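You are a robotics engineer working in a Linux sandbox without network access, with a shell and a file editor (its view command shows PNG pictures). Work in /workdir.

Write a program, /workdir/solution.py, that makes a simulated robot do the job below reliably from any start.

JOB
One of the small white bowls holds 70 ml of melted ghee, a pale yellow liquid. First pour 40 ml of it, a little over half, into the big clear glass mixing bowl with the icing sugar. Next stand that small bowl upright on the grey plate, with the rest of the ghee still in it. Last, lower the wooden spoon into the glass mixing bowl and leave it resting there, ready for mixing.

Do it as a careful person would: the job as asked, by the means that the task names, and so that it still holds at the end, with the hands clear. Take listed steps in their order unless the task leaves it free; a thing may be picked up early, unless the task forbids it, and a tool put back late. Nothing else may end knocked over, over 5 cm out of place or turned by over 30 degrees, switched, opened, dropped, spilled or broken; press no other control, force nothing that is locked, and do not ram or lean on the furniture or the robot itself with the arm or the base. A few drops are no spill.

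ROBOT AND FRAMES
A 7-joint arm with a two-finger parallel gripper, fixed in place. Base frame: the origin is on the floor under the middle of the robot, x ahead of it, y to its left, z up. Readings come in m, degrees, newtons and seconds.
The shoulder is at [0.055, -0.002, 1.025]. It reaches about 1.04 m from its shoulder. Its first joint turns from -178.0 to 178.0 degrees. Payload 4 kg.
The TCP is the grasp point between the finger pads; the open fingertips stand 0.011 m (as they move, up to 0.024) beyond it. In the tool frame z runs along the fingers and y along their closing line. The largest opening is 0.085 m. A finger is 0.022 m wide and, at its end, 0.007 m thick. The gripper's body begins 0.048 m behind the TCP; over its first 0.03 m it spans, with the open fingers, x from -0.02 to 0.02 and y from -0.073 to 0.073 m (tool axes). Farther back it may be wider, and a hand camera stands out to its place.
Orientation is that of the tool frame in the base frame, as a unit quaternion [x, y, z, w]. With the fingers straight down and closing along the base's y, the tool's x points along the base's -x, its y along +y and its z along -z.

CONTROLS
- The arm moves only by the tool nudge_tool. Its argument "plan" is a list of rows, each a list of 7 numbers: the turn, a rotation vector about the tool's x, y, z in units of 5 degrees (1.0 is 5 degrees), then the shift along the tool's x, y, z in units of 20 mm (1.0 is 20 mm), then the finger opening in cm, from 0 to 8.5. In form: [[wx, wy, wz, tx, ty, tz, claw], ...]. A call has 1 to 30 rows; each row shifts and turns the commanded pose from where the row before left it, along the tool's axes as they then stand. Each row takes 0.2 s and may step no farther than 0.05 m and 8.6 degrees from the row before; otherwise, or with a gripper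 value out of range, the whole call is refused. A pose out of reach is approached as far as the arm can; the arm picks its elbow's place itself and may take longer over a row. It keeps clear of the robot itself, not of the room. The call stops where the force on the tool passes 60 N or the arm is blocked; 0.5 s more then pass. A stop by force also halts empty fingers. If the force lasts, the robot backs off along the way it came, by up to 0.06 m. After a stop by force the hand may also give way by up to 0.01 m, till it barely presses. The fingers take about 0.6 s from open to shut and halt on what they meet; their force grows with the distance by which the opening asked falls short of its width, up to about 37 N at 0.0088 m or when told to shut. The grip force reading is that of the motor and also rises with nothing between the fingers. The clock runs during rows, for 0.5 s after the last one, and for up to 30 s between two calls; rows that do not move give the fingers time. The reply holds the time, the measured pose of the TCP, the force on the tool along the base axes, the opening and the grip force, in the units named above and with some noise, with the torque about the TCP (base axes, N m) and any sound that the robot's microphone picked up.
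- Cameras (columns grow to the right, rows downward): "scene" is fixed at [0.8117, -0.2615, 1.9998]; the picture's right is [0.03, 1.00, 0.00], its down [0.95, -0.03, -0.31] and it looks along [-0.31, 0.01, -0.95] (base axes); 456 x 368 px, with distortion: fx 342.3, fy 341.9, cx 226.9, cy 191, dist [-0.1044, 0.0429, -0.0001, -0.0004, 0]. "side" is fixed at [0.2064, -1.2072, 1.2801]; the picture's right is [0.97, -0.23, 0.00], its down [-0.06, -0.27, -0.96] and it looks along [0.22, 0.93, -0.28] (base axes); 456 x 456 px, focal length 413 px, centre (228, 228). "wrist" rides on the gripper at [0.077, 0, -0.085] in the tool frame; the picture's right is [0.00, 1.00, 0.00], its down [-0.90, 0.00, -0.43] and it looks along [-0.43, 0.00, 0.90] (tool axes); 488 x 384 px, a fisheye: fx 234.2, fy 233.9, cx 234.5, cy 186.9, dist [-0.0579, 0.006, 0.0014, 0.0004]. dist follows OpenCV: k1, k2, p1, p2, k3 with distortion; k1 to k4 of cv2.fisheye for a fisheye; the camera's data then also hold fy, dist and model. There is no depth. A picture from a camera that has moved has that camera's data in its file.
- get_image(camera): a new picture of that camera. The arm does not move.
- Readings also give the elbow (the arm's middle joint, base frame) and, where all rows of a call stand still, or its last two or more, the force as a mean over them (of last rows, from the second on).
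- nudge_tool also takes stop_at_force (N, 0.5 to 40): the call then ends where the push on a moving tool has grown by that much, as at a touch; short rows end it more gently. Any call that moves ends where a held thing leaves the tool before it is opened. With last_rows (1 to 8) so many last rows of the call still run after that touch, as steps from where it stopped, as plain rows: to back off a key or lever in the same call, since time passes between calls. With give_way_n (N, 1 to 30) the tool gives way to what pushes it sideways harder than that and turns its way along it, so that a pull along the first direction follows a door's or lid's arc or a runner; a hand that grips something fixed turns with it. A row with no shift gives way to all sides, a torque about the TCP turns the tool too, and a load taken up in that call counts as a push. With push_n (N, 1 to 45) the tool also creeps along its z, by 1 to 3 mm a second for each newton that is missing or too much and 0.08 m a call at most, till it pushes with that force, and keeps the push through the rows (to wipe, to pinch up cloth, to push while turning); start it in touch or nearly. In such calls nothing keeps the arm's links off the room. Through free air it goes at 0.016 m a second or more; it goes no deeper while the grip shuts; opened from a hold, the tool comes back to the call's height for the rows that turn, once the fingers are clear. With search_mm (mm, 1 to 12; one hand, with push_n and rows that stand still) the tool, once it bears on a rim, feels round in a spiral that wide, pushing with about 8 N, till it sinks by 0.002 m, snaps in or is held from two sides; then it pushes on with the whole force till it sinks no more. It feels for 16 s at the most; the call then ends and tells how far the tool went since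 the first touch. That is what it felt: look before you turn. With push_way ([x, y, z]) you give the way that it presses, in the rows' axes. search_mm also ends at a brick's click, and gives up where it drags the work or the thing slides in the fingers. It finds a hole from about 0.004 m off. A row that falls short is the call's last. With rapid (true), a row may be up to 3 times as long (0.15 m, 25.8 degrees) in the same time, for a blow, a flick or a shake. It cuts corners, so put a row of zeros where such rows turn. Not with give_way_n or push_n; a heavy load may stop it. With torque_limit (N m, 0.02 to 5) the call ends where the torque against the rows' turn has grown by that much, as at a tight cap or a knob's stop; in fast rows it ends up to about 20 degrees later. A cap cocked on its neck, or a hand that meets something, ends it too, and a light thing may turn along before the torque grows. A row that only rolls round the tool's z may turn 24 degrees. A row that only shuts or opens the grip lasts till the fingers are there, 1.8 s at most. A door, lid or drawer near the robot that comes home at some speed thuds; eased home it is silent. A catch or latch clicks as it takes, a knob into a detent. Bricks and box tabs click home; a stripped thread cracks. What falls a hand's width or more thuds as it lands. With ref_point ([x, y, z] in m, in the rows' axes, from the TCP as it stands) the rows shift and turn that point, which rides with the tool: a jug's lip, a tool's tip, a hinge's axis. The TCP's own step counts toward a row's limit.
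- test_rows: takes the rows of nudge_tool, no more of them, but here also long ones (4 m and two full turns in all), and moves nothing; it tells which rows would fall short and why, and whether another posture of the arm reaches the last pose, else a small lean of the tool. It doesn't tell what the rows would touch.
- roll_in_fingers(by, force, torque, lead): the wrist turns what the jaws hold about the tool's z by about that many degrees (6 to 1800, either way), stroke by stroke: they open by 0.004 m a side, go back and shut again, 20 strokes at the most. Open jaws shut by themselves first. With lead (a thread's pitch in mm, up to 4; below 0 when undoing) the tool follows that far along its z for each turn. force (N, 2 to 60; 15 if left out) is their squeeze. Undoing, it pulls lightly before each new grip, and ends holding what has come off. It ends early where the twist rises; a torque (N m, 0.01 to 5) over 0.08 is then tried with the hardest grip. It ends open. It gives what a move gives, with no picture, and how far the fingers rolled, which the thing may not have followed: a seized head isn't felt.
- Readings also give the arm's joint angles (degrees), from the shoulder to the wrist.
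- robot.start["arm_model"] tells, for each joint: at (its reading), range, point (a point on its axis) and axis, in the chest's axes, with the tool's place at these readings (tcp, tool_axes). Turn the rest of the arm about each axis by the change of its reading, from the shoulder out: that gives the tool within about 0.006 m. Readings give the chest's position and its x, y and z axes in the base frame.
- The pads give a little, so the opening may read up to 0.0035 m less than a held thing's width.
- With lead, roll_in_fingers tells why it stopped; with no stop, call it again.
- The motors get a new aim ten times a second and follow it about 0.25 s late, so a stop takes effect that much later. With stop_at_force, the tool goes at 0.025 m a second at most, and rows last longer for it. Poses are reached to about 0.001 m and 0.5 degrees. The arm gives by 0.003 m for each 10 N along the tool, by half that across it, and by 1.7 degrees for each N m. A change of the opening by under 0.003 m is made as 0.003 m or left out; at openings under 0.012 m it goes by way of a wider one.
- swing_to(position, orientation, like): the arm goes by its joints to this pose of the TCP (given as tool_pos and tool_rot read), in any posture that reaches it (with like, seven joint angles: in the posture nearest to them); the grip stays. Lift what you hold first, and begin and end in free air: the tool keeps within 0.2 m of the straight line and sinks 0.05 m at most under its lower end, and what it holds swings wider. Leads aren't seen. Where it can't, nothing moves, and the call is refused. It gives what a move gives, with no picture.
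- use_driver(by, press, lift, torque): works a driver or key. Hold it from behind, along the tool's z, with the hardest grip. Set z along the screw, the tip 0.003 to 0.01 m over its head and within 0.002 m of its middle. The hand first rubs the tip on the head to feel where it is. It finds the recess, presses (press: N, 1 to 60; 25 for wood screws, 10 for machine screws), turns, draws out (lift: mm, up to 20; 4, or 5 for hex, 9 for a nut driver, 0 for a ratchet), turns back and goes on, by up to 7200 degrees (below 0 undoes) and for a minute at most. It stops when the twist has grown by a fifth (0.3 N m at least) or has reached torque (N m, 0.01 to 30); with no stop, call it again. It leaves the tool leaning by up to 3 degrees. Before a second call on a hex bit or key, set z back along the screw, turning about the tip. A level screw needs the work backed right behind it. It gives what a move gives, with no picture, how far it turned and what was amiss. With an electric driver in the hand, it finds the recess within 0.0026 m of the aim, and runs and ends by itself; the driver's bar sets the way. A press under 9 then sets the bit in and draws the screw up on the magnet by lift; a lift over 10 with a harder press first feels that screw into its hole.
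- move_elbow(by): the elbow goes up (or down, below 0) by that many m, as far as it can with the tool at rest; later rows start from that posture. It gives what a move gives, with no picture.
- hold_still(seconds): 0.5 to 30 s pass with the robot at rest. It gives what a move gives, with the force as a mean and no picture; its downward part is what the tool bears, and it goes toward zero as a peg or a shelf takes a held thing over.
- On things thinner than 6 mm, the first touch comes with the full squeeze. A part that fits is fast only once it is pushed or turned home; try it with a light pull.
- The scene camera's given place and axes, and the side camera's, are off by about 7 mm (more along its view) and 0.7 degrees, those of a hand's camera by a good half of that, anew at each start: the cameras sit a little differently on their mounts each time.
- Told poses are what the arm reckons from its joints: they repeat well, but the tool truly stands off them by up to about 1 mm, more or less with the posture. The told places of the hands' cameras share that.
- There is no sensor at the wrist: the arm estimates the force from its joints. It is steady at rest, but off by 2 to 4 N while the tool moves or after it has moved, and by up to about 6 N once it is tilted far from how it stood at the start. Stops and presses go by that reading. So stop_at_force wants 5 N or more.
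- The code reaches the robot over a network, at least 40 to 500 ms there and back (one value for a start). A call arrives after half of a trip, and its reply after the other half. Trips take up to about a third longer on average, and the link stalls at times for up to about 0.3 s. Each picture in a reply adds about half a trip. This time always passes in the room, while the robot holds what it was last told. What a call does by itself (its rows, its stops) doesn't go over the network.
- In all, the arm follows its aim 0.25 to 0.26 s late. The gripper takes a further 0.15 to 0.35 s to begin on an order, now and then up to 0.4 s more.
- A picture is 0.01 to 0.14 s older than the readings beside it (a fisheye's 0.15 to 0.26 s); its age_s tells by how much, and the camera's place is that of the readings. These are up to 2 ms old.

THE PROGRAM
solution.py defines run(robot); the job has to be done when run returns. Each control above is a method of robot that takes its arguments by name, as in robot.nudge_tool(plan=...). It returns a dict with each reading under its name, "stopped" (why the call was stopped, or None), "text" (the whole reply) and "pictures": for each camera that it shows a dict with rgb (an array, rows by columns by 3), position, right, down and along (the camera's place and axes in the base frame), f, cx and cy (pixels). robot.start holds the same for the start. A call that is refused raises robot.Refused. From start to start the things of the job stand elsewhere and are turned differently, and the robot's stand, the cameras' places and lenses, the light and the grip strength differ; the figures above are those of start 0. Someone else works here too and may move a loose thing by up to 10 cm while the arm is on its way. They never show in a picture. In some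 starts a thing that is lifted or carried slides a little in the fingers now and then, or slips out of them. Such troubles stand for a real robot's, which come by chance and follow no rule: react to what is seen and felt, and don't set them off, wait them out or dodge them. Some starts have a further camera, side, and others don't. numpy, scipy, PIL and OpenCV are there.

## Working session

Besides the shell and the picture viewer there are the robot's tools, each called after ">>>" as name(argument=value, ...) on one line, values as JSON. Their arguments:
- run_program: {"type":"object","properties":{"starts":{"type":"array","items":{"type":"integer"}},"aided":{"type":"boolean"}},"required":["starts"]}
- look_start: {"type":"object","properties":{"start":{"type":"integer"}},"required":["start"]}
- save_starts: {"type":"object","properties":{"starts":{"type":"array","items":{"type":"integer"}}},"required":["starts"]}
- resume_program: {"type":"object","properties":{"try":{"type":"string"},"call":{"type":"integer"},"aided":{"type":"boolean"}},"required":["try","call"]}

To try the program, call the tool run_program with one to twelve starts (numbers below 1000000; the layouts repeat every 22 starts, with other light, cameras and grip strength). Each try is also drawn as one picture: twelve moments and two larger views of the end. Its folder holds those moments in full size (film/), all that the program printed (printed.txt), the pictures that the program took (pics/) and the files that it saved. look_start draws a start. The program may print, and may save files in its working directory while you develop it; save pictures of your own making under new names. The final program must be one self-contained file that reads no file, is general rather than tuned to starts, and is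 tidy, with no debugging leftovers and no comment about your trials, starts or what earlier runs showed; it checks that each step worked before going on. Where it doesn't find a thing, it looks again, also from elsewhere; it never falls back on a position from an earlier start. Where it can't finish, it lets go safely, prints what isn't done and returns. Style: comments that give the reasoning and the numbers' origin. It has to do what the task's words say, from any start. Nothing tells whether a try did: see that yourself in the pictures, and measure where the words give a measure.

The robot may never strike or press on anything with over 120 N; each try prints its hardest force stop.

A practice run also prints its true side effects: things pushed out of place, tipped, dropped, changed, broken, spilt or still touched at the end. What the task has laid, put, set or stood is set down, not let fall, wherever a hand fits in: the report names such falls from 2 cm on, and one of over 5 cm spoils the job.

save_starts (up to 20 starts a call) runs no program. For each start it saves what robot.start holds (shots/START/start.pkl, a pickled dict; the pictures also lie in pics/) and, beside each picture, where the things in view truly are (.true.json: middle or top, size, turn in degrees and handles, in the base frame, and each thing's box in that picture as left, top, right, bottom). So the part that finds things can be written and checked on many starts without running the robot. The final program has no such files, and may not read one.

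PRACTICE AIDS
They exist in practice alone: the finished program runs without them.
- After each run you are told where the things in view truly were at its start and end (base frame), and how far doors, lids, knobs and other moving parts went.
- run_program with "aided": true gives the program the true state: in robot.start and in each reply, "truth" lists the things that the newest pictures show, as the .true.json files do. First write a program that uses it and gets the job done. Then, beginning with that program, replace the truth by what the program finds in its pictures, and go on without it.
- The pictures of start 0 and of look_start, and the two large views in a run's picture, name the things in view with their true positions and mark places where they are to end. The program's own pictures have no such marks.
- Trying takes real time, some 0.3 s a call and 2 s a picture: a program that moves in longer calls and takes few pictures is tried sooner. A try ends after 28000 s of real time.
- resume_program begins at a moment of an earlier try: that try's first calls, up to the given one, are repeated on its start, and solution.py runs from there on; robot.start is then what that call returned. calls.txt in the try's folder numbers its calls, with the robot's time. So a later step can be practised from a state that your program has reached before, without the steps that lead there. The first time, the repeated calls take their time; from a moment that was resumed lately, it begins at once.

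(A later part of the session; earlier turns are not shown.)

```bash
cd /workdir; cat src/e_plans.py
```

```text
# ---------------------------------------------------------------- plans for the small bowl

CARRY_HEIGHT = 1.06     # of the rim: the foot then clears the mixing bowl by 0.027
LIP_HEIGHT = 1.01       # while pouring: 0.033 over the mixing bowl's rim
PINCH_OPENING = 0.024   # 0.009 to each side of the wall, and narrow enough between neighbours
BOWL_BODY = np.vstack([0.049 * spokes(24), 0.03 * spokes(12) - UP * BOWL_HEIGHT])


def pinch_pose(bowl, lean, depth):
    """The tool on the wall of the standing bowl, with the lower finger corner this deep.

    The pads lie flat on the flared wall. In that plane the fingers lean by `lean`, and the
    place on the rim is the one where this lean points away from the robot, for reach.
    """
    flare, lean = np.radians([BOWL_FLARE, lean])
    round_rim = turn(UP, bearing(outward(bowl.p)) + 180 - np.degrees(np.arctan2(np.tan(lean), np.sin(flare))))
    radial, along = round_rim[:, 0], -round_rim[:, 1]
    down = -np.sin(flare) * radial - np.cos(flare) * UP
    corner = FINGERTIP * np.cos(lean) + FINGER_HALF_WIDTH * np.sin(lean)
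    # Set back by 0.0065, the part of the pads that overlaps the wall is centred on the spot.
    place = bowl.p + BOWL_WALL_RADIUS * radial + (depth - corner) * down - 0.0065 * along
    return Pose(place, axes_from(np.cos(lean) * down + np.sin(lean) * along, along))


def bowl_in_hand(tool, bowl):
    """The bowl in the tool frame, with its x pointing from the fingers to the lip."""
    return tool.inverse() @ Pose(bowl.p, axes_from(bowl.R[:, 2], tool.R[:, 1]))


def overlap(held):
    """How far below the rim the lower finger corner lies."""
    corners = [[x, 0, FINGERTIP] for x in (-FINGER_HALF_WIDTH, FINGER_HALF_WIDTH)]
    return -held.inverse().points(corners)[:, 2].min()


def level(place, yaw):
    """The level bowl; yaw 0 has its lip pointing away from the robot."""
    return Pose(place, turn(UP, bearing(outward(place)) + yaw))


def yaw_of(bowl):
    return wrapped(bearing(bowl.R[:, 0]) - bearing(outward(bowl.p)))


def tipped(ready, tilt):
    """The bowl tipped from its level pose `ready`; the lip only sinks, till it is low."""
    lip = at_height(ready.p + BOWL_WALL_RADIUS * ready.R[:, 0], np.interp(tilt, [0, 35], [ready.p[2], LIP_HEIGHT]))
    axes = ready.R @ turn(Y, tilt)
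    return Pose(lip - BOWL_WALL_RADIUS * axes[:, 0], axes)


def lifted(bowl, held):
    """The bowl at carrying height over its place, or as near to that as the arm reaches."""
    return drawn_in(Pose(at_height(bowl.p, CARRY_HEIGHT), bowl.R) @ held.inverse()) @ held


def plan_pour(held, mixing, most_inward=0.07):
    """The level pose to pour from: the lip over the middle, or as near to it as reach allows."""
    out = outward(mixing.p)
    for inward, yaw in itertools.product(np.arange(0, most_inward + 0.001, 0.005), (-80, -70, -90, -60, -100)):
        axes = turn(UP, bearing(out) + yaw)
        # The stream lands about 0.01 beyond the lip.
        ready = Pose(at_height(mixing.p, CARRY_HEIGHT) - inward * out - (BOWL_WALL_RADIUS + 0.01) * axes[:, 0], axes)
        if reachable(*(tipped(ready, tilt) @ held.inverse() for tilt in (0, 20, 40, 62))):
            return ready
    return None


def plan_stand(held, place):
    """The bowl standing with its rim at this place; near the robot the hand must turn aside."""
    for yaw in sorted(range(-180, 40, 10), key=lambda a: abs(a + 72)):
        bowl = level(place, yaw)
        if reachable((bowl + UP * -0.01) @ held.inverse(), lifted(bowl, held) @ held.inverse()):
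            return bowl
    return None


def plan_pinch(bowl, depth, mixing, next_place):
    """The most upright pinch that reaches, for that one holds best against the bowl's weight."""
    for lean in range(22, 50, 3):
        tool = pinch_pose(bowl, lean, depth)
        held = bowl_in_hand(tool, bowl)
        raised = lifted(tool @ held, held)
        if (reachable(tool, tool + UP * 0.05, raised @ held.inverse()) and apart(raised.p, bowl.p) < 0.04
                and apart(raised.p, mixing.p) > min(apart(bowl.p, mixing.p) - 0.002, MIXING_RADIUS + 0.075)
                and (next_place != MIXING_BOWL or plan_pour(held, mixing, 0.045))):
            return tool
    raise Trouble("the bowl of ghee or the mixing bowl is out of reach")


def arc(start, goal, spacing):
    """Level poses of the bowl on a way round the robot, which keeps it in reach."""
    ends = np.array([[apart(b.p, SHOULDER), bearing(outward(b.p)), b.p[2], yaw_of(b)] for b in (start, goal)])
    ends[1, 3] = ends[0, 3] + wrapped(ends[1, 3] - ends[0, 3])
    radius, swept, _, turned = ends[0, 0], *np.abs(ends[1] - ends[0])[1:]
    length = max(np.linalg.norm(goal.p - start.p), np.radians(swept) * radius, turned * 0.006)
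    return [level(at_height(SHOULDER + r * heading(a), z), yaw)
            for r, a, z, yaw in np.linspace(*ends, int(length / spacing) + 2)[1:]]


# ---------------------------------------------------------------- plans for the spoon

SPOON_OPENING = 0.035
SPOON_CARRY_HEIGHT = 1.10       # of its lowest point: 0.12 over the mixing bowl
# At rest in the mixing bowl the head lies on the glass and the handle on the rim: the spoon
# then slopes by 29 degrees, with its middle 0.052 off the bowl's axis. Let go steeper, it slides.
REST_SLOPE, REST_OFFSET, REST_HEIGHT = 29.0, 0.052, 0.940
SPOON_ENDS = np.array([[-SPOON_HALF, 0, 0], [SPOON_HALF, 0, 0]])
# Outermost points of the hand camera, of the box opposite it and of the wrist (tool frame).
HAND_BULK = np.array([[x, y, z] for x, ys, zs in ((0.098, (-0.02, 0.02), (-0.077, -0.107)),
                                                  (-0.054, (-0.025, 0.025), (-0.077, -0.112)),
                                                  (0.0, (-0.04, 0.04), (-0.12, -0.16)))
                      for y in ys for z in zs])


def spoon_grip(along, lean, flipped):
    """The tool in the lying spoon's frame: fingers leaning toward the head by `lean`."""
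    z = turn(Y, -lean) @ -UP
    lean = np.radians(lean)
    corner = FINGERTIP * np.cos(lean) + FINGER_HALF_WIDTH * abs(np.sin(lean))
    # The fingertips stay 0.0015 over the worktop, with the handle through their last 0.008.
    place = at_height(along * X - 0.016 * z, corner + 0.0015 - SPOON_HANDLE_RADIUS)
    return Pose(place, axes_from(z, -X if flipped else X))


def resting(mixing, side, roll):
    """The spoon at rest, its handle `side` degrees round from pointing away from the robot."""
    toward_handle = bearing(outward(mixing.p)) + side
    return Pose(at_height(mixing.p + REST_OFFSET * heading(toward_handle), REST_HEIGHT),
                turn(UP, toward_handle + 180) @ turn(Y, REST_SLOPE) @ turn(X, roll))


def spoon_aloft(tool, held, height):
    """The tool raised till the spoon's lowest point is at this height, and within reach."""
    return drawn_in(tool + UP * (height - (tool @ held).points(SPOON_ENDS)[:, 2].min()))


def clears_glass(tool, mixing):
    """Whether the hand keeps 0.01 off the glass and over the sugar, which is 0.925 high."""
    points = tool.points(np.vstack([HAND_BULK, *hand_parts(SPOON_OPENING)[::2]]))
    radius = np.linalg.norm(points[:, :2] - mixing.p[:2], axis=1)
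    wall = np.interp(points[:, 2], MIXING_WALL[1:, 1], MIXING_WALL[1:, 0])
    return np.all(((points[:, 2] > MIXING_RIM + 0.01) | (radius < wall - 0.01)) & (points[:, 2] > 0.935))


def plan_rest(held, mixing):
    """The best way to lay the spoon in with this grip, as (awkwardness, spoon pose), or None.

    The handle sticks out by 0.045, so it is kept from pointing at the wall behind the bowl.
    """
    ways = itertools.product(range(60, 301, 15), range(-40, 41, 10))
    for awkward, side, roll in sorted(((roll / 20) ** 2 + ((side - 180) / 90) ** 4, side, roll) for side, roll in ways):
        spoon = resting(mixing, side, roll)
        tool = spoon @ held.inverse()
        entry = spoon_aloft(tool, held, MIXING_RIM + 0.025)
        if (reachable(tool, tool + UP * 0.03, entry, spoon_aloft(tool, held, SPOON_CARRY_HEIGHT))
                and apart(entry.p, tool.p) < 0.07 and clears_glass(tool, mixing)):
            return awkward, spoon, side, roll
    return None


def plan_spoon_grip(spoon, mixing):
    """The grip that reaches both the spoon and the mixing bowl most easily.

    Best is a slight pen grip near the middle, with the camera on the side of the head.
    """
    grips = itertools.product(np.arange(-0.075, 0.041, 0.02), range(-45, 46, 5), (False, True))
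    best = (np.inf, None)
    for awkward, *grip in sorted((((a + 0.035) / 0.04) ** 2 + ((lean - 10) / 25) ** 2 + 3 * flip, a, lean, flip)
                                 for a, lean, flip in grips):
        if awkward >= best[0]:
            break
        held = spoon_grip(*grip).inverse()
        tool = spoon @ held.inverse()
        if (reachable(tool, tool + UP * 0.07, drawn_in(tool + UP * 0.16), spoon_aloft(tool, held, SPOON_CARRY_HEIGHT))
                and tool.points(HAND_BULK)[:, 2].min() > COUNTER + 0.04 and (rest := plan_rest(held, mixing))):
            best = min(best, (awkward + rest[0], tool), key=lambda b: b[0])
    if best[1] is None:
        raise Trouble("the spoon can't be brought to the mixing bowl within the arm's reach")
    return best[1]
```

```bash
cd /workdir; cat src/f_job.py
```

```text
# ---------------------------------------------------------------- the job

# Doubts for fit_bowl: shift (3), turn (3), depth of the ghee. In the hand (tool axes) the
# bowl can only slide and turn in the plane of the pads, till it hangs by its rim and droops.
STANDING = [0.006, 0.006, 0.003, 0, 0, 0, 0.004]
PINCHED = [0.004, 0, 0.005, 0, 5.0, 0, 0.004]
DROOPING = [0.008, 0.001, 0.010, 4.0, 9.0, 1.0, 0.004]
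BOWL_SURE = 0.5         # share of both lines that must match
LEAST_OVERLAP = 0.014   # with less of the wall between the pads, the bowl is gripped anew
POUR_TOLERANCE = 2.0    # ml; about as well as the level can be read
TOUCH = 6.0             # N; the force reading wanders by up to 4 N in a move


class Cook:
    """The three steps. Each can be begun again after `recover`."""

    def __init__(self, robot):
        self.arm = Arm(robot)
        self.scene = View(robot.start["pictures"]["scene"])     # the newest scene picture
        self.where = {}         # per thing, the pose in which it was last seen
        self.holding = None     # the thing in the hand,
        self.held = None        # its pose in the tool frame
        self.taken_from = None  # and its pose before it was lifted
        self.ml = 70.0          # ghee in the small bowl as last read; at first, as the job says
        self.ml_to_keep = None

    # -- finding things

    def spot(self, thing, view, middle, half_span):
        pose, score = thing.find(view, middle, half_span)
        if score >= thing.sure:
            self.where[thing] = pose
        return score >= thing.sure

    def search(self, thing):
        """With an empty hand: find the thing from afar."""
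        worktop = (SHOULDER + 0.25 * X, 0.95)
        if thing not in self.where and self.spot(thing, self.scene, *worktop):
            return
        # Look at its last place and then round the mixing bowl, which stands in the middle of
        # the work. The hand stays near the robot, off the walls, and each move also uncovers
        # something for the scene camera.
        ahead = bearing(outward(self.where.get(MIXING_BOWL, self.arm.pose).p))
        targets = [self.where[thing].p] if thing in self.where else []
        targets += [SHOULDER + r * heading(ahead + a) for r, a in ((0.7, 10), (0.45, 45), (0.45, -40), (0.3, 0))]
        for target in targets:
            self.arm.swing(*viewpoint(at_height(target, COUNTER), 0.38))
            if self.spot(thing, self.arm.hand_view(), target, 0.45):
                return
            self.scene = self.arm.scene_view()
            if self.spot(thing, self.scene, *worktop):
                return
        raise Trouble(f"the {thing.name} was not found")

    def know(self, *things):
        for thing in things:
            if thing not in self.where:
                self.search(thing)

    def look_at(self, thing, distance):
        """With an empty hand: bring the thing's place up to date from nearby."""
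        self.know(thing)
        for _ in range(2):
            self.arm.swing(*viewpoint(self.where[thing].p, distance))
            view = self.arm.hand_view()
            if self.spot(thing, view, self.where[thing].p, 0.2):
                return view
            self.search(thing)
        raise Trouble(f"the {thing.name} can't be made out from nearby")

    def confirm(self, thing, view):
        """With a full hand: find the thing again, 0.1 away at most. Returns how far it moved."""
        before = self.where[thing].p
        if not (self.spot(thing, view, before, 0.14) or self.spot(thing, self.arm.scene_view(), before, 0.14)):
            del self.where[thing]
            raise Trouble(f"the {thing.name} is not where it was")
        return apart(before, self.where[thing].p)

    # -- the small bowl

    def see_standing_bowl(self, expected):
        fit = fit_bowl(self.arm.hand_view(), expected, depth_of(self.ml), expected, STANDING)
        if fit.score < BOWL_SURE:
            raise Trouble("the bowl of ghee does not stand where it should")
        return fit

    def examine_bowl(self):
        """The standing bowl's place and content, to about 0.001 and 1 ml.

        The hand camera sits a few mm off its told place. That error turns with the hand and
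        the bowl doesn't, so two pictures with the hand rolled either way tell the two apart.
        """
        foot = PLATE_WELL if self.bowl_is_on_plate() else COUNTER
        self.look_at(GHEE, 0.25)
        rough = at_height(self.where[GHEE].p, foot + BOWL_HEIGHT)
        rows, sides, amounts = [], [], []
        for pose in viewpoint(rough, 0.13, rolls=(-50, 50)):
            self.arm.follow([pose])
            view = self.arm.hand_view()
            fit = fit_bowl(view, Pose(rough), depth_of(self.ml), Pose(rough), STANDING)
            if fit.score < BOWL_SURE:
                raise Trouble("the bowl of ghee can't be made out from nearby")
            rows.append(np.column_stack([X, Y, -view.R]))
            sides.append(fit.pose.p - rough)
            amounts.append(ml_at(fit.depth))
        dx, dy, *shift = np.linalg.lstsq(np.vstack(rows), np.concatenate(sides), rcond=None)[0]
        if np.linalg.norm(self.arm.camera_shift + shift) > 0.013:
            raise Trouble("the bowl of ghee was moved between two pictures")
        self.arm.camera_shift += shift
        self.where[GHEE], self.ml = Pose(rough + [dx, dy, 0]), np.mean(amounts)
        print(f"#examine shift {self.arm.camera_shift * 1000} ml {amounts}")

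    def bowl_is_on_plate(self):
        return GHEE in self.where and PLATE in self.where and apart(self.where[GHEE].p, self.where[PLATE].p) < 0.035

    def take_bowl(self, next_place):
        self.examine_bowl()
        if self.ml_to_keep is None:
            self.ml_to_keep = self.ml - TO_POUR
        bowl = self.where[GHEE]
        # As deep as the fingers go without dipping into the ghee, and the wall stays straight.
        depth = min(depth_of(self.ml) - 0.001, 0.028)
        tool = plan_pinch(bowl, depth, self.where[MIXING_BOWL], next_place)
        self.arm.opening = PINCH_OPENING
        for height, step, touch in ((depth + 0.02, 0.03, None), (0, 0.01, TOUCH)):
            if self.arm.follow([tool + UP * height], step, touch=touch):
                raise Trouble("the fingers met something beside the bowl")
            if apart(self.see_standing_bowl(bowl).pose.p, bowl.p) > 0.005:
                raise Trouble("the bowl of ghee was moved")
        self.arm.set_opening(0)
        if not 0.003 < self.arm.width < 0.010:      # the wall is 0.005 to 0.007 thick
            raise Trouble("the fingers missed the bowl's wall")
        self.holding, self.held = GHEE, bowl_in_hand(tool, bowl)
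        self.taken_from = self.bowl()
        # A little way first: over the neighbours, and low enough for a slip to do no harm.
        for goal in (self.bowl() + UP * 0.015, self.bowl() + UP * 0.06, lifted(self.bowl(), self.held)):
            self.move_bowl([goal], step=0.012)
            self.check_bowl()

    def bowl(self):
        return self.arm.pose @ self.held

    def move_bowl(self, path, step=0.02, turn_step=4.0, touch=None):
        """0.1 m and 20 degrees a second keep the ghee's swell well under the rim."""
        return self.arm.follow([drawn_in(pose @ self.held.inverse()) for pose in path], step, turn_step, touch)

    def check_bowl(self, least_overlap=LEAST_OVERLAP):
        """See how the bowl sits in the fingers. Returns the picture and the ghee's depth."""
        if self.arm.width < 0.002:
            raise Trouble("the bowl slipped out of the fingers")
        view = self.arm.hand_view()
        fit = fit_bowl(view, self.bowl(), depth_of(self.ml), self.arm.pose, PINCHED)
        if fit.score < 0.8 or overlap(bowl_in_hand(self.arm.pose, fit.pose)) < 0.01:
            loose = fit_bowl(view, self.bowl(), depth_of(self.ml), self.arm.pose, DROOPING)
            print(f"#loose {fit.score:.2f} {loose.score:.2f}")
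            fit = loose if loose.score > fit.score + 0.05 else fit
        if fit.score < BOWL_SURE:
            raise Trouble("the bowl in the hand can't be made out")
        self.held = bowl_in_hand(self.arm.pose, fit.pose)
        print(f"#bowl overlap {overlap(self.held) * 1000:.1f} tilt {angle_between(fit.pose.R[:, 2], UP):.1f} ml {ml_at(fit.depth):.1f} score {fit.score:.2f} w {self.arm.width} {np.round(self.held.p * 1000, 1)}")
        if overlap(self.held) < least_overlap:
            raise Trouble("the bowl is sliding out of the fingers")
        view.hide(self.bowl().points(BOWL_BODY), margin=6)
        return view, fit.depth

    def carry_bowl(self, goal):
        """In short legs, with a look at the grip between them."""
        *stops, end = arc(self.bowl(), goal, 0.17)
        for stop in stops:
            self.move_bowl(arc(self.bowl(), stop, 0.02))
            # Going back for a new grip only pays while there is more to pour, or the way is shorter.
            turn_back = self.excess() > POUR_TOLERANCE or apart(stop.p, self.taken_from.p) < apart(stop.p, goal.p)
            self.check_bowl(LEAST_OVERLAP if turn_back else 0)
        self.move_bowl(arc(self.bowl(), end, 0.02))

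    def set_bowl_down(self, standing):
        """From a little over its place: down till it touches, then let go."""
        self.move_bowl([standing + UP * 0.012], step=0.012)
        touched = self.move_bowl([standing + UP * -0.008], step=0.004, touch=TOUCH)
        gap = self.bowl().p[2] - standing.p[2]
        print(f"#set down {touched} gap {gap * 1000:.1f}")
        if gap > 0.007:
            raise Trouble("something is in the way under the bowl")
        self.where[GHEE] = Pose(at_height(self.bowl().p, standing.p[2]))
        self.arm.set_opening(PINCH_OPENING)
        self.holding = None
        self.arm.follow([drawn_in(self.arm.pose + UP * 0.045)], step=0.015)

    def excess(self):
        return self.ml - self.ml_to_keep

    def settle_over_mixing_bowl(self):
        """Hold the bowl level where it is poured from. Returns that pose and the ghee's depth."""
        for _ in range(5):
            ready = plan_pour(self.held, self.where[MIXING_BOWL])
            if ready is None:
                raise Trouble("with this grip the mixing bowl is out of reach")
            self.carry_bowl(ready)
            self.arm.wait(1.5)      # the ghee sways for about a second
            view, depth = self.check_bowl(0)
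            if self.confirm(MIXING_BOWL, view) < 0.015 and angle_between(self.bowl().R[:, 2], UP) < 2.5:
                return ready, depth
        raise Trouble("the bowl does not come to rest over the mixing bowl")

    def tip_bowl(self, ready, tilt):
        """Briskly to just short of the brink, slowly on to the tilt, and back once it has run."""
        brink = min(tilt_to_keep(self.ml), tilt) - 6
        self.move_bowl([tipped(ready, t) for t in np.linspace(0, brink, 12)[1:]])
        self.move_bowl([tipped(ready, t) for t in np.linspace(brink, tilt, 14)[1:]])
        self.arm.wait(2.0)
        self.move_bowl([tipped(ready, t) for t in np.linspace(tilt, 0, 16)[1:]])

    def pour_ghee(self):
        self.know(MIXING_BOWL, GHEE, PLATE)
        self.take_bowl(MIXING_BOWL)
        if self.excess() > POUR_TOLERANCE:
            ready, depth = self.settle_over_mixing_bowl()
            # In the hand only half of the shoreline shows, so only changes of its depth are used.
            misread = depth - depth_of(self.ml)
        more_tilt = 0.0     # than the table says, as learnt from the last pour with this grip
        while self.excess() > POUR_TOLERANCE:
            if overlap(self.held) < LEAST_OVERLAP:
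                raise Trouble("the bowl is sliding out of the fingers")
            if more_tilt > 10:
                raise Trouble("the ghee does not run as it should")
            # Too much can't be taken back, so a long pour stops a sixth short.
            aim = self.ml_to_keep + (self.excess() / 6 if self.excess() > 12 else 0)
            tilt = tilt_to_keep(aim) + more_tilt
            self.tip_bowl(ready, tilt)
            self.ml = aim
            ready, depth = self.settle_over_mixing_bowl()
            self.ml = ml_at(depth - misread)
            print(f"#tilt {tilt:.1f} aim {aim:.1f} after {self.ml:.1f} abs {ml_at(depth):.1f} keep {self.ml_to_keep:.1f}")
            more_tilt = tilt - tilt_to_keep(self.ml)
        print(f"Poured about {TO_POUR - self.excess():.0f} ml of ghee; {self.ml:.0f} ml are left.")

    def stand_bowl_on_plate(self):
        if self.holding is None:
            self.look_at(PLATE, 0.3)
            self.take_bowl(PLATE)
        for _ in range(4):
            standing = plan_stand(self.held, at_height(self.where[PLATE].p, PLATE_WELL + BOWL_HEIGHT))
            if standing is None:
                raise Trouble("with this grip the plate is out of reach")
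            if apart(self.bowl().p, standing.p) > 0.06:
                self.move_bowl([lifted(self.bowl(), self.held)])
                self.carry_bowl(lifted(standing, self.held))
                self.check_bowl(0)
            # From this low the plate shows all round the bowl.
            self.move_bowl([standing + UP * 0.04], step=0.015)
            if self.confirm(PLATE, self.check_bowl(0)[0]) < 0.012:
                break
        else:
            raise Trouble("the plate does not stay in one place")
        self.set_bowl_down(standing)
        self.arm.opening = 0.085
        self.arm.follow([drawn_in(Pose(at_height(self.arm.pose.p, 1.02), self.arm.pose.R))])
        fit = self.see_standing_bowl(self.where[GHEE])
        self.where[GHEE] = fit.pose
        view = self.arm.hand_view()
        view.hide(fit.pose.points(BOWL_BODY))
        self.confirm(PLATE, view)
        if not self.bowl_is_on_plate():
            raise Trouble("the bowl is not in the middle of the plate")
        print(f"The small bowl stands on the plate with about {ml_at(fit.depth):.0f} ml of ghee.")

    # -- the spoon

    def take_spoon(self):
        self.arm.opening = 0.085
        self.look_at(MIXING_BOWL, 0.3)
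        self.look_at(SPOON, 0.28)
        spoon = self.where[SPOON]
        tool = plan_spoon_grip(spoon, self.where[MIXING_BOWL])
        held = tool.inverse() @ spoon
        self.arm.set_opening(SPOON_OPENING)
        self.arm.swing(tool + UP * 0.05)
        spoon, score = SpoonModel(self.arm.hand_view()).fit(spoon, spoon, [0.005, 0.005, 0, 0, 0, 1.5])
        print(f"#spoon hover {score:.2f} {apart(spoon.p, self.where[SPOON].p) * 1000:.1f}")
        if score < SPOON.sure or apart(spoon.p, self.where[SPOON].p) > 0.02:
            raise Trouble("the spoon was moved")
        tool = spoon @ held.inverse()
        self.arm.follow([tool + UP * 0.015], step=0.02)
        self.arm.follow([tool], step=0.005, touch=TOUCH)
        if self.arm.pose.p[2] > tool.p[2] + 0.005:
            raise Trouble("the fingers met something beside the spoon")
        self.arm.set_opening(0)
        if not 0.008 < self.arm.width < 0.018:      # the handle is 0.012 thick
            raise Trouble("the fingers missed the spoon")
        self.holding, self.held, self.taken_from = SPOON, self.arm.pose.inverse() @ spoon, spoon
        self.arm.follow([drawn_in(self.arm.pose + UP * 0.04)], step=0.015)
        self.check_spoon()
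        self.arm.follow([spoon_aloft(self.arm.pose, self.held, SPOON_CARRY_HEIGHT)], step=0.025)

    def check_spoon(self):
        """See how the spoon sits in the fingers, if enough of it shows. Returns the picture."""
        if self.arm.width < 0.006:
            raise Trouble("the spoon slipped out of the fingers")
        view = self.arm.hand_view()
        spoon = self.arm.pose @ self.held
        # It can slide along its handle and pitch about the line between the pads.
        pads = Pose(spoon.p + spoon.R[:, 0] * self.held.inverse().points([0, 0, 0.016])[0], spoon.R)
        seen, score = SpoonModel(view).fit(spoon, pads, [0.006, 0.001, 0.001, 0, 4.0, 0.5])
        print(f"#spoon held {score:.2f} {spoon.R.T @ (seen.p - spoon.p) * 1000} {np.degrees(spoon.rotvec_to(seen))} w {self.arm.width}")
        if score >= SPOON.sure:
            self.held = self.arm.pose.inverse() @ seen
        return view

    def lay_spoon_in(self):
        self.take_spoon()
        for _ in range(4):
            rest = plan_rest(self.held, self.where[MIXING_BOWL])
            if rest is None:
                raise Trouble("with this grip the spoon can't be laid into the mixing bowl")
            spoon, held = rest[1], self.held
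            self.arm.glide(spoon_aloft(spoon @ held.inverse(), held, SPOON_CARRY_HEIGHT))
            self.arm.follow([spoon_aloft(spoon @ held.inverse(), held, MIXING_RIM + 0.025)], step=0.025)
            moved = self.confirm(MIXING_BOWL, self.check_spoon())
            print(f"#mixing moved {moved * 1000:.0f}")
            if moved < 0.02 and np.linalg.norm(held.rotvec_to(self.held)) < np.radians(10):
                break
        else:
            raise Trouble("the spoon does not come to rest over the mixing bowl")
        spoon = resting(self.where[MIXING_BOWL], *rest[2:])
        tool = spoon @ self.held.inverse()
        self.arm.follow([drawn_in(tool + UP * 0.03)], step=0.015)
        touched = self.arm.follow([drawn_in(tool + UP * -0.004)], step=0.005, touch=TOUCH)
        print(f"#spoon down {touched} {(self.arm.pose.p - tool.p) * 1000}")
        self.arm.set_opening(SPOON_OPENING)
        self.holding = None
        self.arm.follow([self.arm.pose + self.arm.pose.R[:, 2] * -0.03], step=0.015)
        view = self.look_at(MIXING_BOWL, 0.3)
        seen, score = SpoonModel(view).fit(resting(self.where[MIXING_BOWL], rest[2], 0),
                                           self.where[MIXING_BOWL], [0.01, 0.01, 0.003, 1, 1, 12])
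        print(f"#spoon rest {score:.2f}")
        if score < 0.3:
            raise Trouble("the spoon is not seen in the mixing bowl")
        print("The spoon rests in the mixing bowl.")

    # -- when something goes wrong

    def recover(self):
        """Put back what is held, open the hand and raise it."""
        if self.holding and self.arm.width < 0.002:
            self.holding = None
        if self.holding == GHEE:
            home = plan_stand(self.held, self.taken_from.p) or self.taken_from
            if apart(self.bowl().p, home.p) > 0.02:
                self.move_bowl([lifted(level(self.bowl().p, yaw_of(self.bowl())), self.held)])
                self.move_bowl(arc(self.bowl(), lifted(home, self.held), 0.02) + [home + UP * 0.06])
            self.set_bowl_down(home)
        elif self.holding == SPOON:
            tool = self.taken_from @ self.held.inverse()
            self.arm.follow([spoon_aloft(self.arm.pose, self.held, SPOON_CARRY_HEIGHT)])
            self.arm.glide(spoon_aloft(tool, self.held, SPOON_CARRY_HEIGHT))
            self.arm.follow([drawn_in(tool + UP * 0.03)])
            self.arm.follow([drawn_in(tool)], step=0.005, touch=TOUCH)
            self.holding = None
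        self.arm.set_opening(max(self.arm.opening, PINCH_OPENING))
        self.arm.rise()
        self.arm.set_opening(0.085)


def run(robot):
    cook = Cook(robot)
    steps = [("pour 40 ml of ghee into the mixing bowl", cook.pour_ghee),
             ("stand the small bowl on the plate", cook.stand_bowl_on_plate),
             ("lay the spoon into the mixing bowl", cook.lay_spoon_in)]
    setbacks = 0
    while steps and setbacks < 8:
        try:
            steps[0][1]()
            del steps[0]
        except (Trouble, robot.Refused) as trouble:
            setbacks += 1
            print(f"Could not yet {steps[0][0]}: {trouble}.")
            try:
                cook.recover()
            except (Trouble, robot.Refused) as trouble:
                print(f"Could not put things back: {trouble}.")
                break
    for task, _ in steps:
        print(f"Not done: {task}.")
```

```bash
cd /workdir; for s in 20 5 14 19; do echo "=== $s"; cat runs/012_start$s/printed.txt | cut -c1-200 | tail -40; done; ls runs/012_start20/pics | tail -30
```

```text
=== 20
#examine shift [ 3.56729794 -3.01581661  3.97592232] ml [np.float64(68.93822536617803), np.float64(72.7974776266944)]
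#bowl overlap 23.9 tilt 3.1 ml 69.6 score 1.00 w 0.0065 [-1.6 43.2 12.3]
#bowl overlap 24.0 tilt 0.7 ml 69.3 score 1.00 w 0.0065 [-1.6 43.2 12.2]
#bowl overlap 23.2 tilt 0.6 ml 69.2 score 1.00 w 0.0065 [-1.9 43.2 13. ]
#bowl overlap 22.9 tilt 0.4 ml 67.5 score 1.00 w 0.0065 [-1.4 43.2 13.6]
#bowl overlap 22.4 tilt 2.8 ml 69.5 score 1.00 w 0.0061 [-1.1 43.2 13.9]
#bowl overlap 22.5 tilt 0.6 ml 69.4 score 1.00 w 0.0061 [-1.3 43.2 13.7]
#bowl overlap 22.4 tilt 0.3 ml 38.1 score 1.00 w 0.0061 [-1.3 43.2 13.9]
#tilt 47.9 aim 37.5 after 39.4 abs 38.1 keep 30.9
#bowl overlap 21.4 tilt 2.6 ml 29.2 score 0.96 w 0.0061 [-1.  43.2 14.8]
Could not yet pour 40 ml of ghee into the mixing bowl: with this grip the mixing bowl is out of reach.
#set down True gap 0.8
#examine shift [ 3.75280709 -3.14524192  4.15688556] ml [np.float64(29.867756683951605), np.float64(31.59395850078018)]
#bowl overlap 25.4 tilt 3.4 ml 29.8 score 0.92 w 0.0065 [ 0.7 43.2 11.4]
#bowl overlap 26.3 tilt 0.8 ml 29.8 score 0.93 w 0.0065 [ 0.4 43.2 10.1]
#bowl overlap 26.1 tilt 0.4 ml 29.2 score 1.00 w 0.0065 [ 0.2 43.2 10.3]
Poured about 40 ml of ghee; 31 ml are left.
#bowl overlap 24.7 tilt 0.3 ml 29.8 score 1.00 w 0.0065 [ 0.3 43.2 11.9]
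#bowl overlap 26.1 tilt 0.3 ml 30.4 score 0.96 w 0.0065 [ 0.4 43.2 10.4]
#bowl overlap 24.0 tilt 1.7 ml 28.1 score 1.00 w 0.0065 [-0.9 43.2 12.4]
#bowl overlap 25.9 tilt 4.1 ml 28.2 score 0.95 w 0.0061 [ 0.6 43.2 10.3]
#set down True gap -2.6
The small bowl stands on the plate with about 29 ml of ghee.
#spoon hover 0.79 3.7
Could not yet lay the spoon into the mixing bowl: the fingers met something beside the spoon.
Could not yet lay the spoon into the mixing bowl: it found no way there; nothing moved.
Could not yet lay the spoon into the mixing bowl: it found no way there; nothing moved.
Could not yet lay the spoon into the mixing bowl: it found no way there; nothing moved.
Could not yet lay the spoon into the mixing bowl: it found no way there; nothing moved.
Could not yet lay the spoon into the mixing bowl: it found no way there; nothing moved.
Could not yet lay the spoon into the mixing bowl: it found no way there; nothing moved.
Not done: lay the spoon into the mixing bowl.
=== 5
#bowl overlap 20.4 tilt 0.9 ml 60.2 score 1.00 w 0.0057 [-0.9 43.2 16.6]
#bowl overlap 20.8 tilt 1.0 ml 72.7 score 0.96 w 0.0057 [-1.  43.2 16. ]
#bowl overlap 19.0 tilt 2.1 ml 48.2 score 1.00 w 0.0053 [-0.4 43.2 17.9]
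#bowl overlap 18.5 tilt 0.4 ml 68.3 score 1.00 w 0.0053 [-0.5 43.2 18.4]
Could not yet pour 40 ml of ghee into the mixing bowl: with this grip the mixing bowl is out of reach.
#set down True gap 0.1
#examine shift [-4.80194245  0.32428921  1.0598005 ] ml [np.float64(37.58727823135331), np.float64(38.73321771799886)]
#bowl overlap 25.4 tilt 1.0 ml 36.4 score 1.00 w 0.0061 [ 0.3 43.2 11.7]
#bowl overlap 23.5 tilt 2.2 ml 36.1 score 0.97 w 0.0057 [ 0.1 43.2 13.5]
#bowl overlap 23.7 tilt 0.4 ml 36.5 score 1.00 w 0.0057 [-0.7 43.2 13. ]
#bowl overlap 22.2 tilt 0.5 ml 39.3 score 1.00 w 0.0057 [-1.  43.2 14.5]
#bowl overlap 21.7 tilt 0.7 ml 35.2 score 1.00 w 0.0057 [-0.3 43.2 15.5]
#bowl overlap 21.3 tilt 0.5 ml 29.1 score 1.00 w 0.0057 [-0.3 43.2 16. ]
#tilt 50.9 aim 30.4 after 32.0 abs 29.1 keep 30.4
Poured about 38 ml of ghee; 32 ml are left.
#bowl overlap 21.4 tilt 0.1 ml 26.2 score 1.00 w 0.0057 [-0.3 43.2 15.9]
#bowl overlap 21.7 tilt 2.9 ml 25.6 score 1.00 w 0.0053 [ 0.3 43.2 15.5]
#bowl overlap 22.0 tilt 0.6 ml 28.5 score 1.00 w 0.0053 [ 0.1 43.2 15. ]
#bowl overlap 22.8 tilt 0.3 ml 31.1 score 0.99 w 0.0053 [ 0.3 43.2 14.2]
#bowl overlap 22.4 tilt 0.4 ml 28.2 score 1.00 w 0.0053 [-0.2 43.2 14.3]
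#set down False gap -5.6
The small bowl stands on the plate with about 31 ml of ghee.
#spoon hover 0.72 8.3
Could not yet lay the spoon into the mixing bowl: the fingers missed the spoon.
#spoon hover 0.69 7.4
Could not yet lay the spoon into the mixing bowl: stopped in row 3: the held thing left the tool; the commanded pose is now the measured one.
#spoon hover 0.69 8.4
Could not yet lay the spoon into the mixing bowl: stopped in row 3: the held thing left the tool; the commanded pose is now the measured one.
#spoon hover 0.69 9.6
#spoon held 0.52 [ 6.66626439  0.09684499 -1.8437014 ] [8.85452262e-17 2.23480482e+00 5.73627441e-01] w 0.012
Could not yet lay the spoon into the mixing bowl: stopped in row 6: the held thing left the tool; the commanded pose is now the measured one.
#spoon hover 0.69 6.9
Could not yet lay the spoon into the mixing bowl: stopped in row 3: the held thing left the tool; the commanded pose is now the measured one.
#spoon hover 0.69 8.7
#spoon held 0.52 [ 8.13305197 -1.16342995 -2.55862458] [-1.78629312e-16  3.01154249e+00  2.45077521e-02] w 0.012
#spoon held 0.73 [-0.66410427  0.73359735 -2.45240647] [-2.47808829e-15  4.18756239e+00  1.81084522e-01] w 0.0115
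#mixing moved 8
#spoon down False [-0.20226725  2.30483094  1.30481083]
#spoon rest 0.80
The spoon rests in the mixing bowl.
=== 14
#examine shift [ 3.60084223 -1.06211612  4.12619285] ml [np.float64(69.81925007977173), np.float64(72.24777493306927)]
#bowl overlap 18.0 tilt 2.6 ml 67.1 score 0.98 w 0.0064 [ 1.  43.2 20.7]
#bowl overlap 18.3 tilt 0.3 ml 70.7 score 1.00 w 0.0064 [ 0.7 43.2 20.2]
#bowl overlap 17.8 tilt 0.3 ml 67.7 score 1.00 w 0.0064 [ 0.6 43.2 20.7]
#bowl overlap 16.9 tilt 3.6 ml 59.5 score 1.00 w 0.0059 [ 0.2 43.2 21. ]
#bowl overlap 14.4 tilt 1.3 ml 63.3 score 1.00 w 0.0059 [-0.9 43.2 23. ]
#bowl overlap 15.3 tilt 1.0 ml 35.7 score 1.00 w 0.0059 [-0.2 43.2 22.5]
#tilt 47.8 aim 37.7 after 42.3 abs 35.7 keep 31.0
#bowl overlap 14.3 tilt 3.8 ml 26.4 score 1.00 w 0.0055 [ 0.2 43.2 22.9]
Could not yet pour 40 ml of ghee into the mixing bowl: with this grip the mixing bowl is out of reach.
#set down False gap -3.8
Could not yet pour 40 ml of ghee into the mixing bowl: the bowl of ghee can't be made out from nearby.
#examine shift [ 4.41852963 -0.66612538  3.1707773 ] ml [np.float64(29.261545819156524), np.float64(31.03682995514067)]
#bowl overlap 24.5 tilt 1.7 ml 26.7 score 0.98 w 0.0068 [ 2.5 43.2 14.2]
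#bowl overlap 24.3 tilt 0.2 ml 28.0 score 1.00 w 0.0068 [ 2.2 43.2 14.3]
#bowl overlap 24.3 tilt 0.4 ml 26.5 score 0.99 w 0.0068 [ 2.4 43.2 14.4]
Poured about 41 ml of ghee; 30 ml are left.
#bowl overlap 23.5 tilt 1.4 ml 25.9 score 1.00 w 0.0068 [ 2.2 43.2 15.4]
#bowl overlap 23.8 tilt 0.2 ml 28.4 score 1.00 w 0.0068 [ 2.3 43.2 15. ]
#bowl overlap 23.0 tilt 0.4 ml 22.7 score 1.00 w 0.0068 [ 1.6 43.2 15.5]
#bowl overlap 23.4 tilt 0.2 ml 27.1 score 1.00 w 0.0068 [ 1.4 43.2 15.1]
#set down True gap -5.6
The small bowl stands on the plate with about 29 ml of ghee.
#spoon hover 0.63 3.5
Could not yet lay the spoon into the mixing bowl: the fingers missed the spoon.
#spoon hover 0.65 3.7
#spoon held 0.70 [ 2.21049691 -1.07121509 -3.91356034] [-1.71205838e-17  6.57136352e+00  1.37404845e-01] w 0.0121
#spoon held 0.75 [-3.75796798  1.50044952 -3.52555111] [1.03906579e-15 5.60680064e+00 1.19285901e-01] w 0.0117
#mixing moved 11
#spoon down True [0.23085058 0.01909722 2.91181748]
#spoon rest 0.76
The spoon rests in the mixing bowl.
=== 19
#examine shift [ 4.00485577 -0.77436109  7.28952849] ml [np.float64(68.33121958798046), np.float64(71.47034530352053)]
#bowl overlap 22.9 tilt 3.4 ml 72.6 score 0.89 w 0.0064 [-2.  43.2 13.3]
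#bowl overlap 22.2 tilt 0.4 ml 67.6 score 1.00 w 0.0064 [-2.4 43.2 13.8]
#bowl overlap 21.3 tilt 0.2 ml 70.5 score 0.99 w 0.0064 [-2.7 43.2 14.8]
#bowl overlap 22.5 tilt 0.0 ml 64.6 score 1.00 w 0.0064 [-1.7 43.2 13.9]
#bowl overlap 22.1 tilt 0.4 ml 69.9 score 0.98 w 0.0064 [-0.9 43.2 14.6]
#bowl overlap 22.0 tilt 0.2 ml 38.0 score 0.99 w 0.0064 [-1.1 43.2 14.6]
#tilt 48.3 aim 36.6 after 37.9 abs 38.0 keep 29.9
#bowl overlap 20.8 tilt 3.0 ml 30.8 score 0.94 w 0.0064 [-1.1 43.2 15.6]
Could not yet pour 40 ml of ghee into the mixing bowl: with this grip the mixing bowl is out of reach.
#set down True gap -0.6
#examine shift [ 2.5296828  -0.13472989  6.51173235] ml [np.float64(30.34108462756748), np.float64(32.16543815462992)]
#bowl overlap 24.9 tilt 0.7 ml 33.3 score 0.91 w 0.0067 [-0.6 43.2 11.8]
#bowl overlap 25.0 tilt 0.7 ml 35.4 score 0.83 w 0.0067 [-1.  43.2 11.5]
#bowl overlap 24.6 tilt 0.6 ml 32.0 score 0.91 w 0.0067 [-0.9 43.2 11.9]
Poured about 39 ml of ghee; 31 ml are left.
#bowl overlap 22.3 tilt 5.6 ml 28.8 score 0.97 w 0.0059 [ 0.1 43.2 14.4]
#bowl overlap 21.2 tilt 4.1 ml 27.5 score 0.98 w 0.0056 [ 0.5 43.2 15.1]
#bowl overlap 21.0 tilt 0.6 ml 25.3 score 0.95 w 0.0056 [ 0.7 43.2 15.3]
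#bowl overlap 20.7 tilt 0.9 ml 30.3 score 0.92 w 0.0056 [ 0.8 43.2 15.5]
#set down True gap -4.9
The small bowl stands on the plate with about 31 ml of ghee.
#spoon hover 0.60 3.5
Could not yet lay the spoon into the mixing bowl: the fingers missed the spoon.
#spoon hover 0.60 3.4
#spoon held 0.54 [ 0.83680847 -0.76279294 -0.28670904] [5.88444010e-19 7.25840450e-02 1.25489624e-01] w 0.012
#spoon held 0.80 [-0.93941762 -0.97941706 -2.68560187] [1.23910745e-15 2.49086647e+00 1.48575637e-01] w 0.012
#mixing moved 4
#spoon down True [-0.10031907 -0.31433612  2.07880406]
#spoon rest 0.77
The spoon rests in the mixing bowl.
088_wrist.json
088_wrist.png
090_wrist.json
090_wrist.png
093_wrist.json
093_wrist.png
095_wrist.json
095_wrist.png
102_wrist.json
102_wrist.png
103_wrist.json
103_wrist.png
107_wrist.json
107_wrist.png
109_wrist.json
109_wrist.png
115_wrist.json
115_wrist.png
123_wrist.json
123_wrist.png
129_wrist.json
129_wrist.png
134_wrist.json
134_wrist.png
140_wrist.json
140_wrist.png
145_wrist.json
145_wrist.png
150_wrist.json
150_wrist.png
```

```bash
cd /workdir; cat dev/hl.py dev/mont.py dev/tr.py dev/tp.py; cat build.sh; tail -40 runs/012_start20/calls.txt | cut -c1-260
```

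```text
import sys,pickle,json,glob,time,re
exec(''.join(open(f'/workdir/src/{n}.py').read() for n in ('a_base','b_vision','c_bowl','d_arm','e_plans')))
np.set_printoptions(suppress=True,linewidth=200,precision=1)
_s=pickle.load(open('/workdir/shots/3/start.pkl','rb'))
def _mount(s):
    t=Pose(s['tool_pos'],Rotation.from_quat(s['tool_rot']).as_matrix()); v=View(s['pictures']['wrist'])
    return t.inverse()@Pose(v.place,v.R)
MOUNT=_mount(_s)
def loadpic(f,shift=(0,0,0),width=0.0065):
    d=json.load(open(f[:-3]+'json')); d['rgb']=cv2.imread(f)[...,::-1]
    v0=View(d); tool=Pose(v0.place,v0.R)@MOUNT.inverse()
    v=View(d,np.array(shift)/1000)
    for part in hand_parts(width): v.hide(tool.points(part))
    return v,tool
def crop(v,c,S=3.0,n=480,dim=True):
    x0,y0=int(c[0])-n/S/2,int(c[1])-n/S/2
    im=v.rgb.astype(np.uint8).copy()
    if dim: im[v.usable==0]=im[v.usable==0]//2+np.array([0,0,60],np.uint8)
    im=cv2.warpAffine(im,np.float32([[S,0,-x0*S],[0,S,-y0*S]]),(n,n),flags=cv2.INTER_CUBIC)
    return im,lambda q:tuple(int(a) for a in np.round((q-[x0,y0])*S))
def save(ims,cols=3):
    ims=list(ims)
    while len(ims)%cols: ims.append(np.zeros_like(ims[0]))
    cv2.imwrite('/workdir/view/a.png',np.vstack([np.hstack(ims[i:i+cols]) for i in range(0,len(ims),cols)])[...,::-1])
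class Plot:
    COL=[(255,0,0),(0,160,0),(0,0,255),(200,120,0),(160,0,200),(0,170,170),(0,0,0),(255,120,160),(120,120,120),(120,80,0),(120,200,0),(0,100,160)]
    def __init__(s,xr,yr,w=720,h=440,xs=30,ys=1):
        s.im=np.full((h,w,3),255,np.uint8); s.xr,s.yr,s.w,s.h,s.n=xr,yr,w,h,0
        for x in np.arange(np.ceil(xr[0]/xs)*xs,xr[1],xs): cv2.line(s.im,s.px(x,yr[0]),s.px(x,yr[1]),(220,)*3); cv2.putText(s.im,'%g'%x,s.px(x,yr[0]),0,.4,(0,0,0))
        for y in np.arange(np.ceil(yr[0]/ys)*ys,yr[1],ys): cv2.line(s.im,s.px(xr[0],y),s.px(xr[1],y),(220,)*3); cv2.putText(s.im,'%g'%y,s.px(xr[0],y),0,.4,(0,0,0))
    def px(s,x,y): return int((x-s.xr[0])/(s.xr[1]-s.xr[0])*(s.w-1)),int((s.yr[1]-y)/(s.yr[1]-s.yr[0])*(s.h-1))
    def plot(s,x,y,label=''):
        c=s.COL[s.n%12]; s.n+=1
        cv2.polylines(s.im,[np.array([s.px(a,b) for a,b in zip(x,y)])],False,c,1,cv2.LINE_AA); cv2.putText(s.im,label,(s.w-110,13*s.n),0,.4,c)
import sys,pickle,cv2,numpy as np
def load(f):
    if f.endswith('.png'): return cv2.imread(f)
    d=pickle.load(open(f,'rb')); return list(d['pictures'].values())[0]['rgb'][...,::-1].copy()
if __name__=='__main__':
    cols=int(sys.argv[1]); sc=float(sys.argv[2]); ims=[]
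    for f in sys.argv[3:]:
        im=load(f); im=cv2.resize(im,None,fx=sc,fy=sc,interpolation=cv2.INTER_CUBIC); cv2.putText(im,f[-22:],(3,14),0,0.45,(0,255,0),1); ims.append(im)
    H=max(i.shape[0] for i in ims);W=max(i.shape[1] for i in ims)
    ims=[cv2.copyMakeBorder(i,0,H-i.shape[0],0,W-i.shape[1],0) for i in ims]
    while len(ims)%cols: ims.append(np.zeros_like(ims[0]))
    cv2.imwrite('/workdir/view/a.png',np.vstack([np.hstack(ims[i:i+cols]) for i in range(0,len(ims),cols)]))
exec(open('/workdir/dev/hl.py').read())
def things(s):
    T={x['name']:x for x in json.load(open(f'/workdir/shots/{s}/pics/000_scene.true.json'))['things']}
    b=Pose(at_height(T['small bowl']['centre'],COUNTER+BOWL_HEIGHT)); m=Pose(at_height(T['mixing bowl']['centre'],MIXING_RIM)); pl=at_height(T['side plate']['centre'],PLATE_WELL+BOWL_HEIGHT)
    sp=Pose(at_height(T['wooden spoon']['centre'],0.866),turn(UP,T['wooden spoon']['yaw']))
    return b,m,pl,sp
if __name__=='__main__':
  for s in range(22):
    b,m,pl,sp=things(s)
    tool=plan_pinch(b,0.0235,m,MIXING_BOWL); held=bowl_in_hand(tool,b); o=f'{s:2d} r {apart(m.p,SHOULDER):.2f} lean {angle_between(tool.R[:,2],-UP):.0f}: '
    for a in (-8,-4,0,4,8,12):
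        h=Pose([0,0,0.015],turn(Y,a))@Pose([0,0,-0.015+0.003*(a!=0)])@held
        r=plan_pour(h,m,0.12)
        o+=f' | {a}: '+('none' if r is None else f'{apart(r.p+0.056*r.R[:,0],m.p)*1000:.0f} yaw {yaw_of(r):.0f} lean {angle_between((r@h.inverse()).R[:,2],-UP):.0f}')
    print(o)
import sys,pickle,json,time
exec(''.join(open(f'/workdir/src/{n}.py').read() for n in ('a_base','b_vision','c_bowl','d_arm','e_plans')))
np.set_printoptions(suppress=True,linewidth=200,precision=0)
rng=np.random.default_rng(0)
for s in range(22):
    d=pickle.load(open(f'/workdir/shots/{s}/start.pkl','rb')); T={x['name']:x for x in json.load(open(f'/workdir/shots/{s}/pics/000_scene.true.json'))['things']}
    e=pose_at(d['joint angles']); assert np.linalg.norm(e.p-d['tool_pos'])<0.02, (e.p,d['tool_pos'])
    b=Pose(at_height(T['small bowl']['centre'],COUNTER+BOWL_HEIGHT)); m=Pose(at_height(T['mixing bowl']['centre'],MIXING_RIM)); pl=at_height(T['side plate']['centre'],PLATE_WELL+BOWL_HEIGHT)
    sp=Pose(at_height(T['wooden spoon']['centre'],0.866),turn(UP,T['wooden spoon']['yaw']))
    t0=time.time(); o=f'{s:2d} '
    try:
        viewpoint(b.p,0.33); viewpoint(b.p,0.12,(-50,50)); viewpoint(pl,0.14); viewpoint(sp.p,0.25); viewpoint(m.p,0.3)
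        tool=plan_pinch(b,0.0235,m,MIXING_BOWL); held=bowl_in_hand(tool,b); q=joints_for(tool); assert np.abs(pose_at(q).R-tool.R).max()<1e-6 and np.abs(pose_at(q).p-tool.p).max()<1e-6
        r=plan_pour(held,m); st=plan_stand(held,pl); up=lifted(tool@held,held)
        ok=[reachable(*(drawn_in(x@held.inverse()) for x in arc(A,B,0.02))) for A,B in ((up,r),(r,lifted(st,held)))]
        o+=f"tilt {angle_between(tool.R[:,2],-UP):.0f} ov {overlap(held)*1000:.0f} pull {apart(up.p,b.p)*1000:.0f} pour yaw {yaw_of(r):.0f} off {apart(r.p+0.056*r.R[:,0],m.p)*1000:.0f} stand {yaw_of(st):.0f} q{joints_for(st@held.inverse())} {ok}"
        tool=plan_spoon_grip(sp,m); held=tool.inverse()@sp; aw,rest,_,_=plan_rest(held,m); g=held.inverse()
        o+=f" | along {g.p[0]*1000:.0f} lean {np.degrees(np.arcsin(g.R[0,2])):.0f} flip {g.R[0,0]<0:d} side {wrapped(bearing(-rest.R[:,0])-bearing(outward(m.p))):.0f} roll {np.degrees(np.arcsin(rest.R[2,1]/np.cos(np.radians(29)))):.0f} q7 {joints_for(tool)[6]:.0f}>{joints_for(rest@g)[6]:.0f}"
    except Trouble as e: o+=' TROUBLE '+str(e)
    print(o,f'{time.time()-t0:.1f}s')
#!/bin/sh
cd /workdir; cat src/a_base.py src/b_vision.py src/c_bowl.py src/d_arm.py src/e_plans.py src/f_job.py > solution.py
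[ -n "$1" ] && cat "$1" >> solution.py
python3 -c "import ast;ast.parse(open('solution.py').read())"
80 161.1 s get_image
81 162.2 s get_image
82 164.1 s nudge_tool
83 167.5 s swing_to
84 168.0 s get_image
85 172.3 s swing_to
86 172.8 s get_image
87 175.5 s nudge_tool
88 183.6 s swing_to
89 185.6 s nudge_tool
90 186.0 s get_image
91 188.1 s nudge_tool
92 189.7 s nudge_tool
93 190.8 s nudge_tool
94 193.1 s nudge_tool
95 194.8 s nudge_tool
96 202.8 s swing_to
97 203.3 s get_image
98 205.6 s nudge_tool
99 206.8 s nudge_tool
100 208.0 s swing_to
101 208.5 s get_image
102 210.6 s nudge_tool
103 211.8 s nudge_tool
104 213.0 s swing_to
105 213.5 s get_image
106 215.5 s nudge_tool
107 216.8 s nudge_tool
108 218.0 s swing_to
109 218.5 s get_image
110 220.7 s nudge_tool
111 221.9 s nudge_tool
112 223.1 s swing_to
113 223.7 s get_image
114 225.7 s nudge_tool
115 227.0 s nudge_tool
116 228.2 s swing_to
117 228.7 s get_image
118 230.8 s nudge_tool
119 232.0 s nudge_tool
```

```bash
cd /workdir; python3 dev/mont.py 3 1 runs/012_start20/pics/000_scene.png runs/012_start20/pics/{102,103,107,109,115}_wrist.png runs/012_start20/pics/123_wrist.png runs/012_start20/pics/129_wrist.png runs/012_start20/pics/134_wrist.png; ls runs/012_start20 runs/012_start20/film
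```

```text
runs/012_start20:
calls.txt
film
film.png
pics
printed.txt
solution.py

runs/012_start20/film:
00_0s.png
01_23s.png
02_37s.png
03_55s.png
04_76s.png
05_96s.png
06_107s.png
07_130s.png
08_155s.png
09_184s.png
10_206s.png
11_232s.png
```

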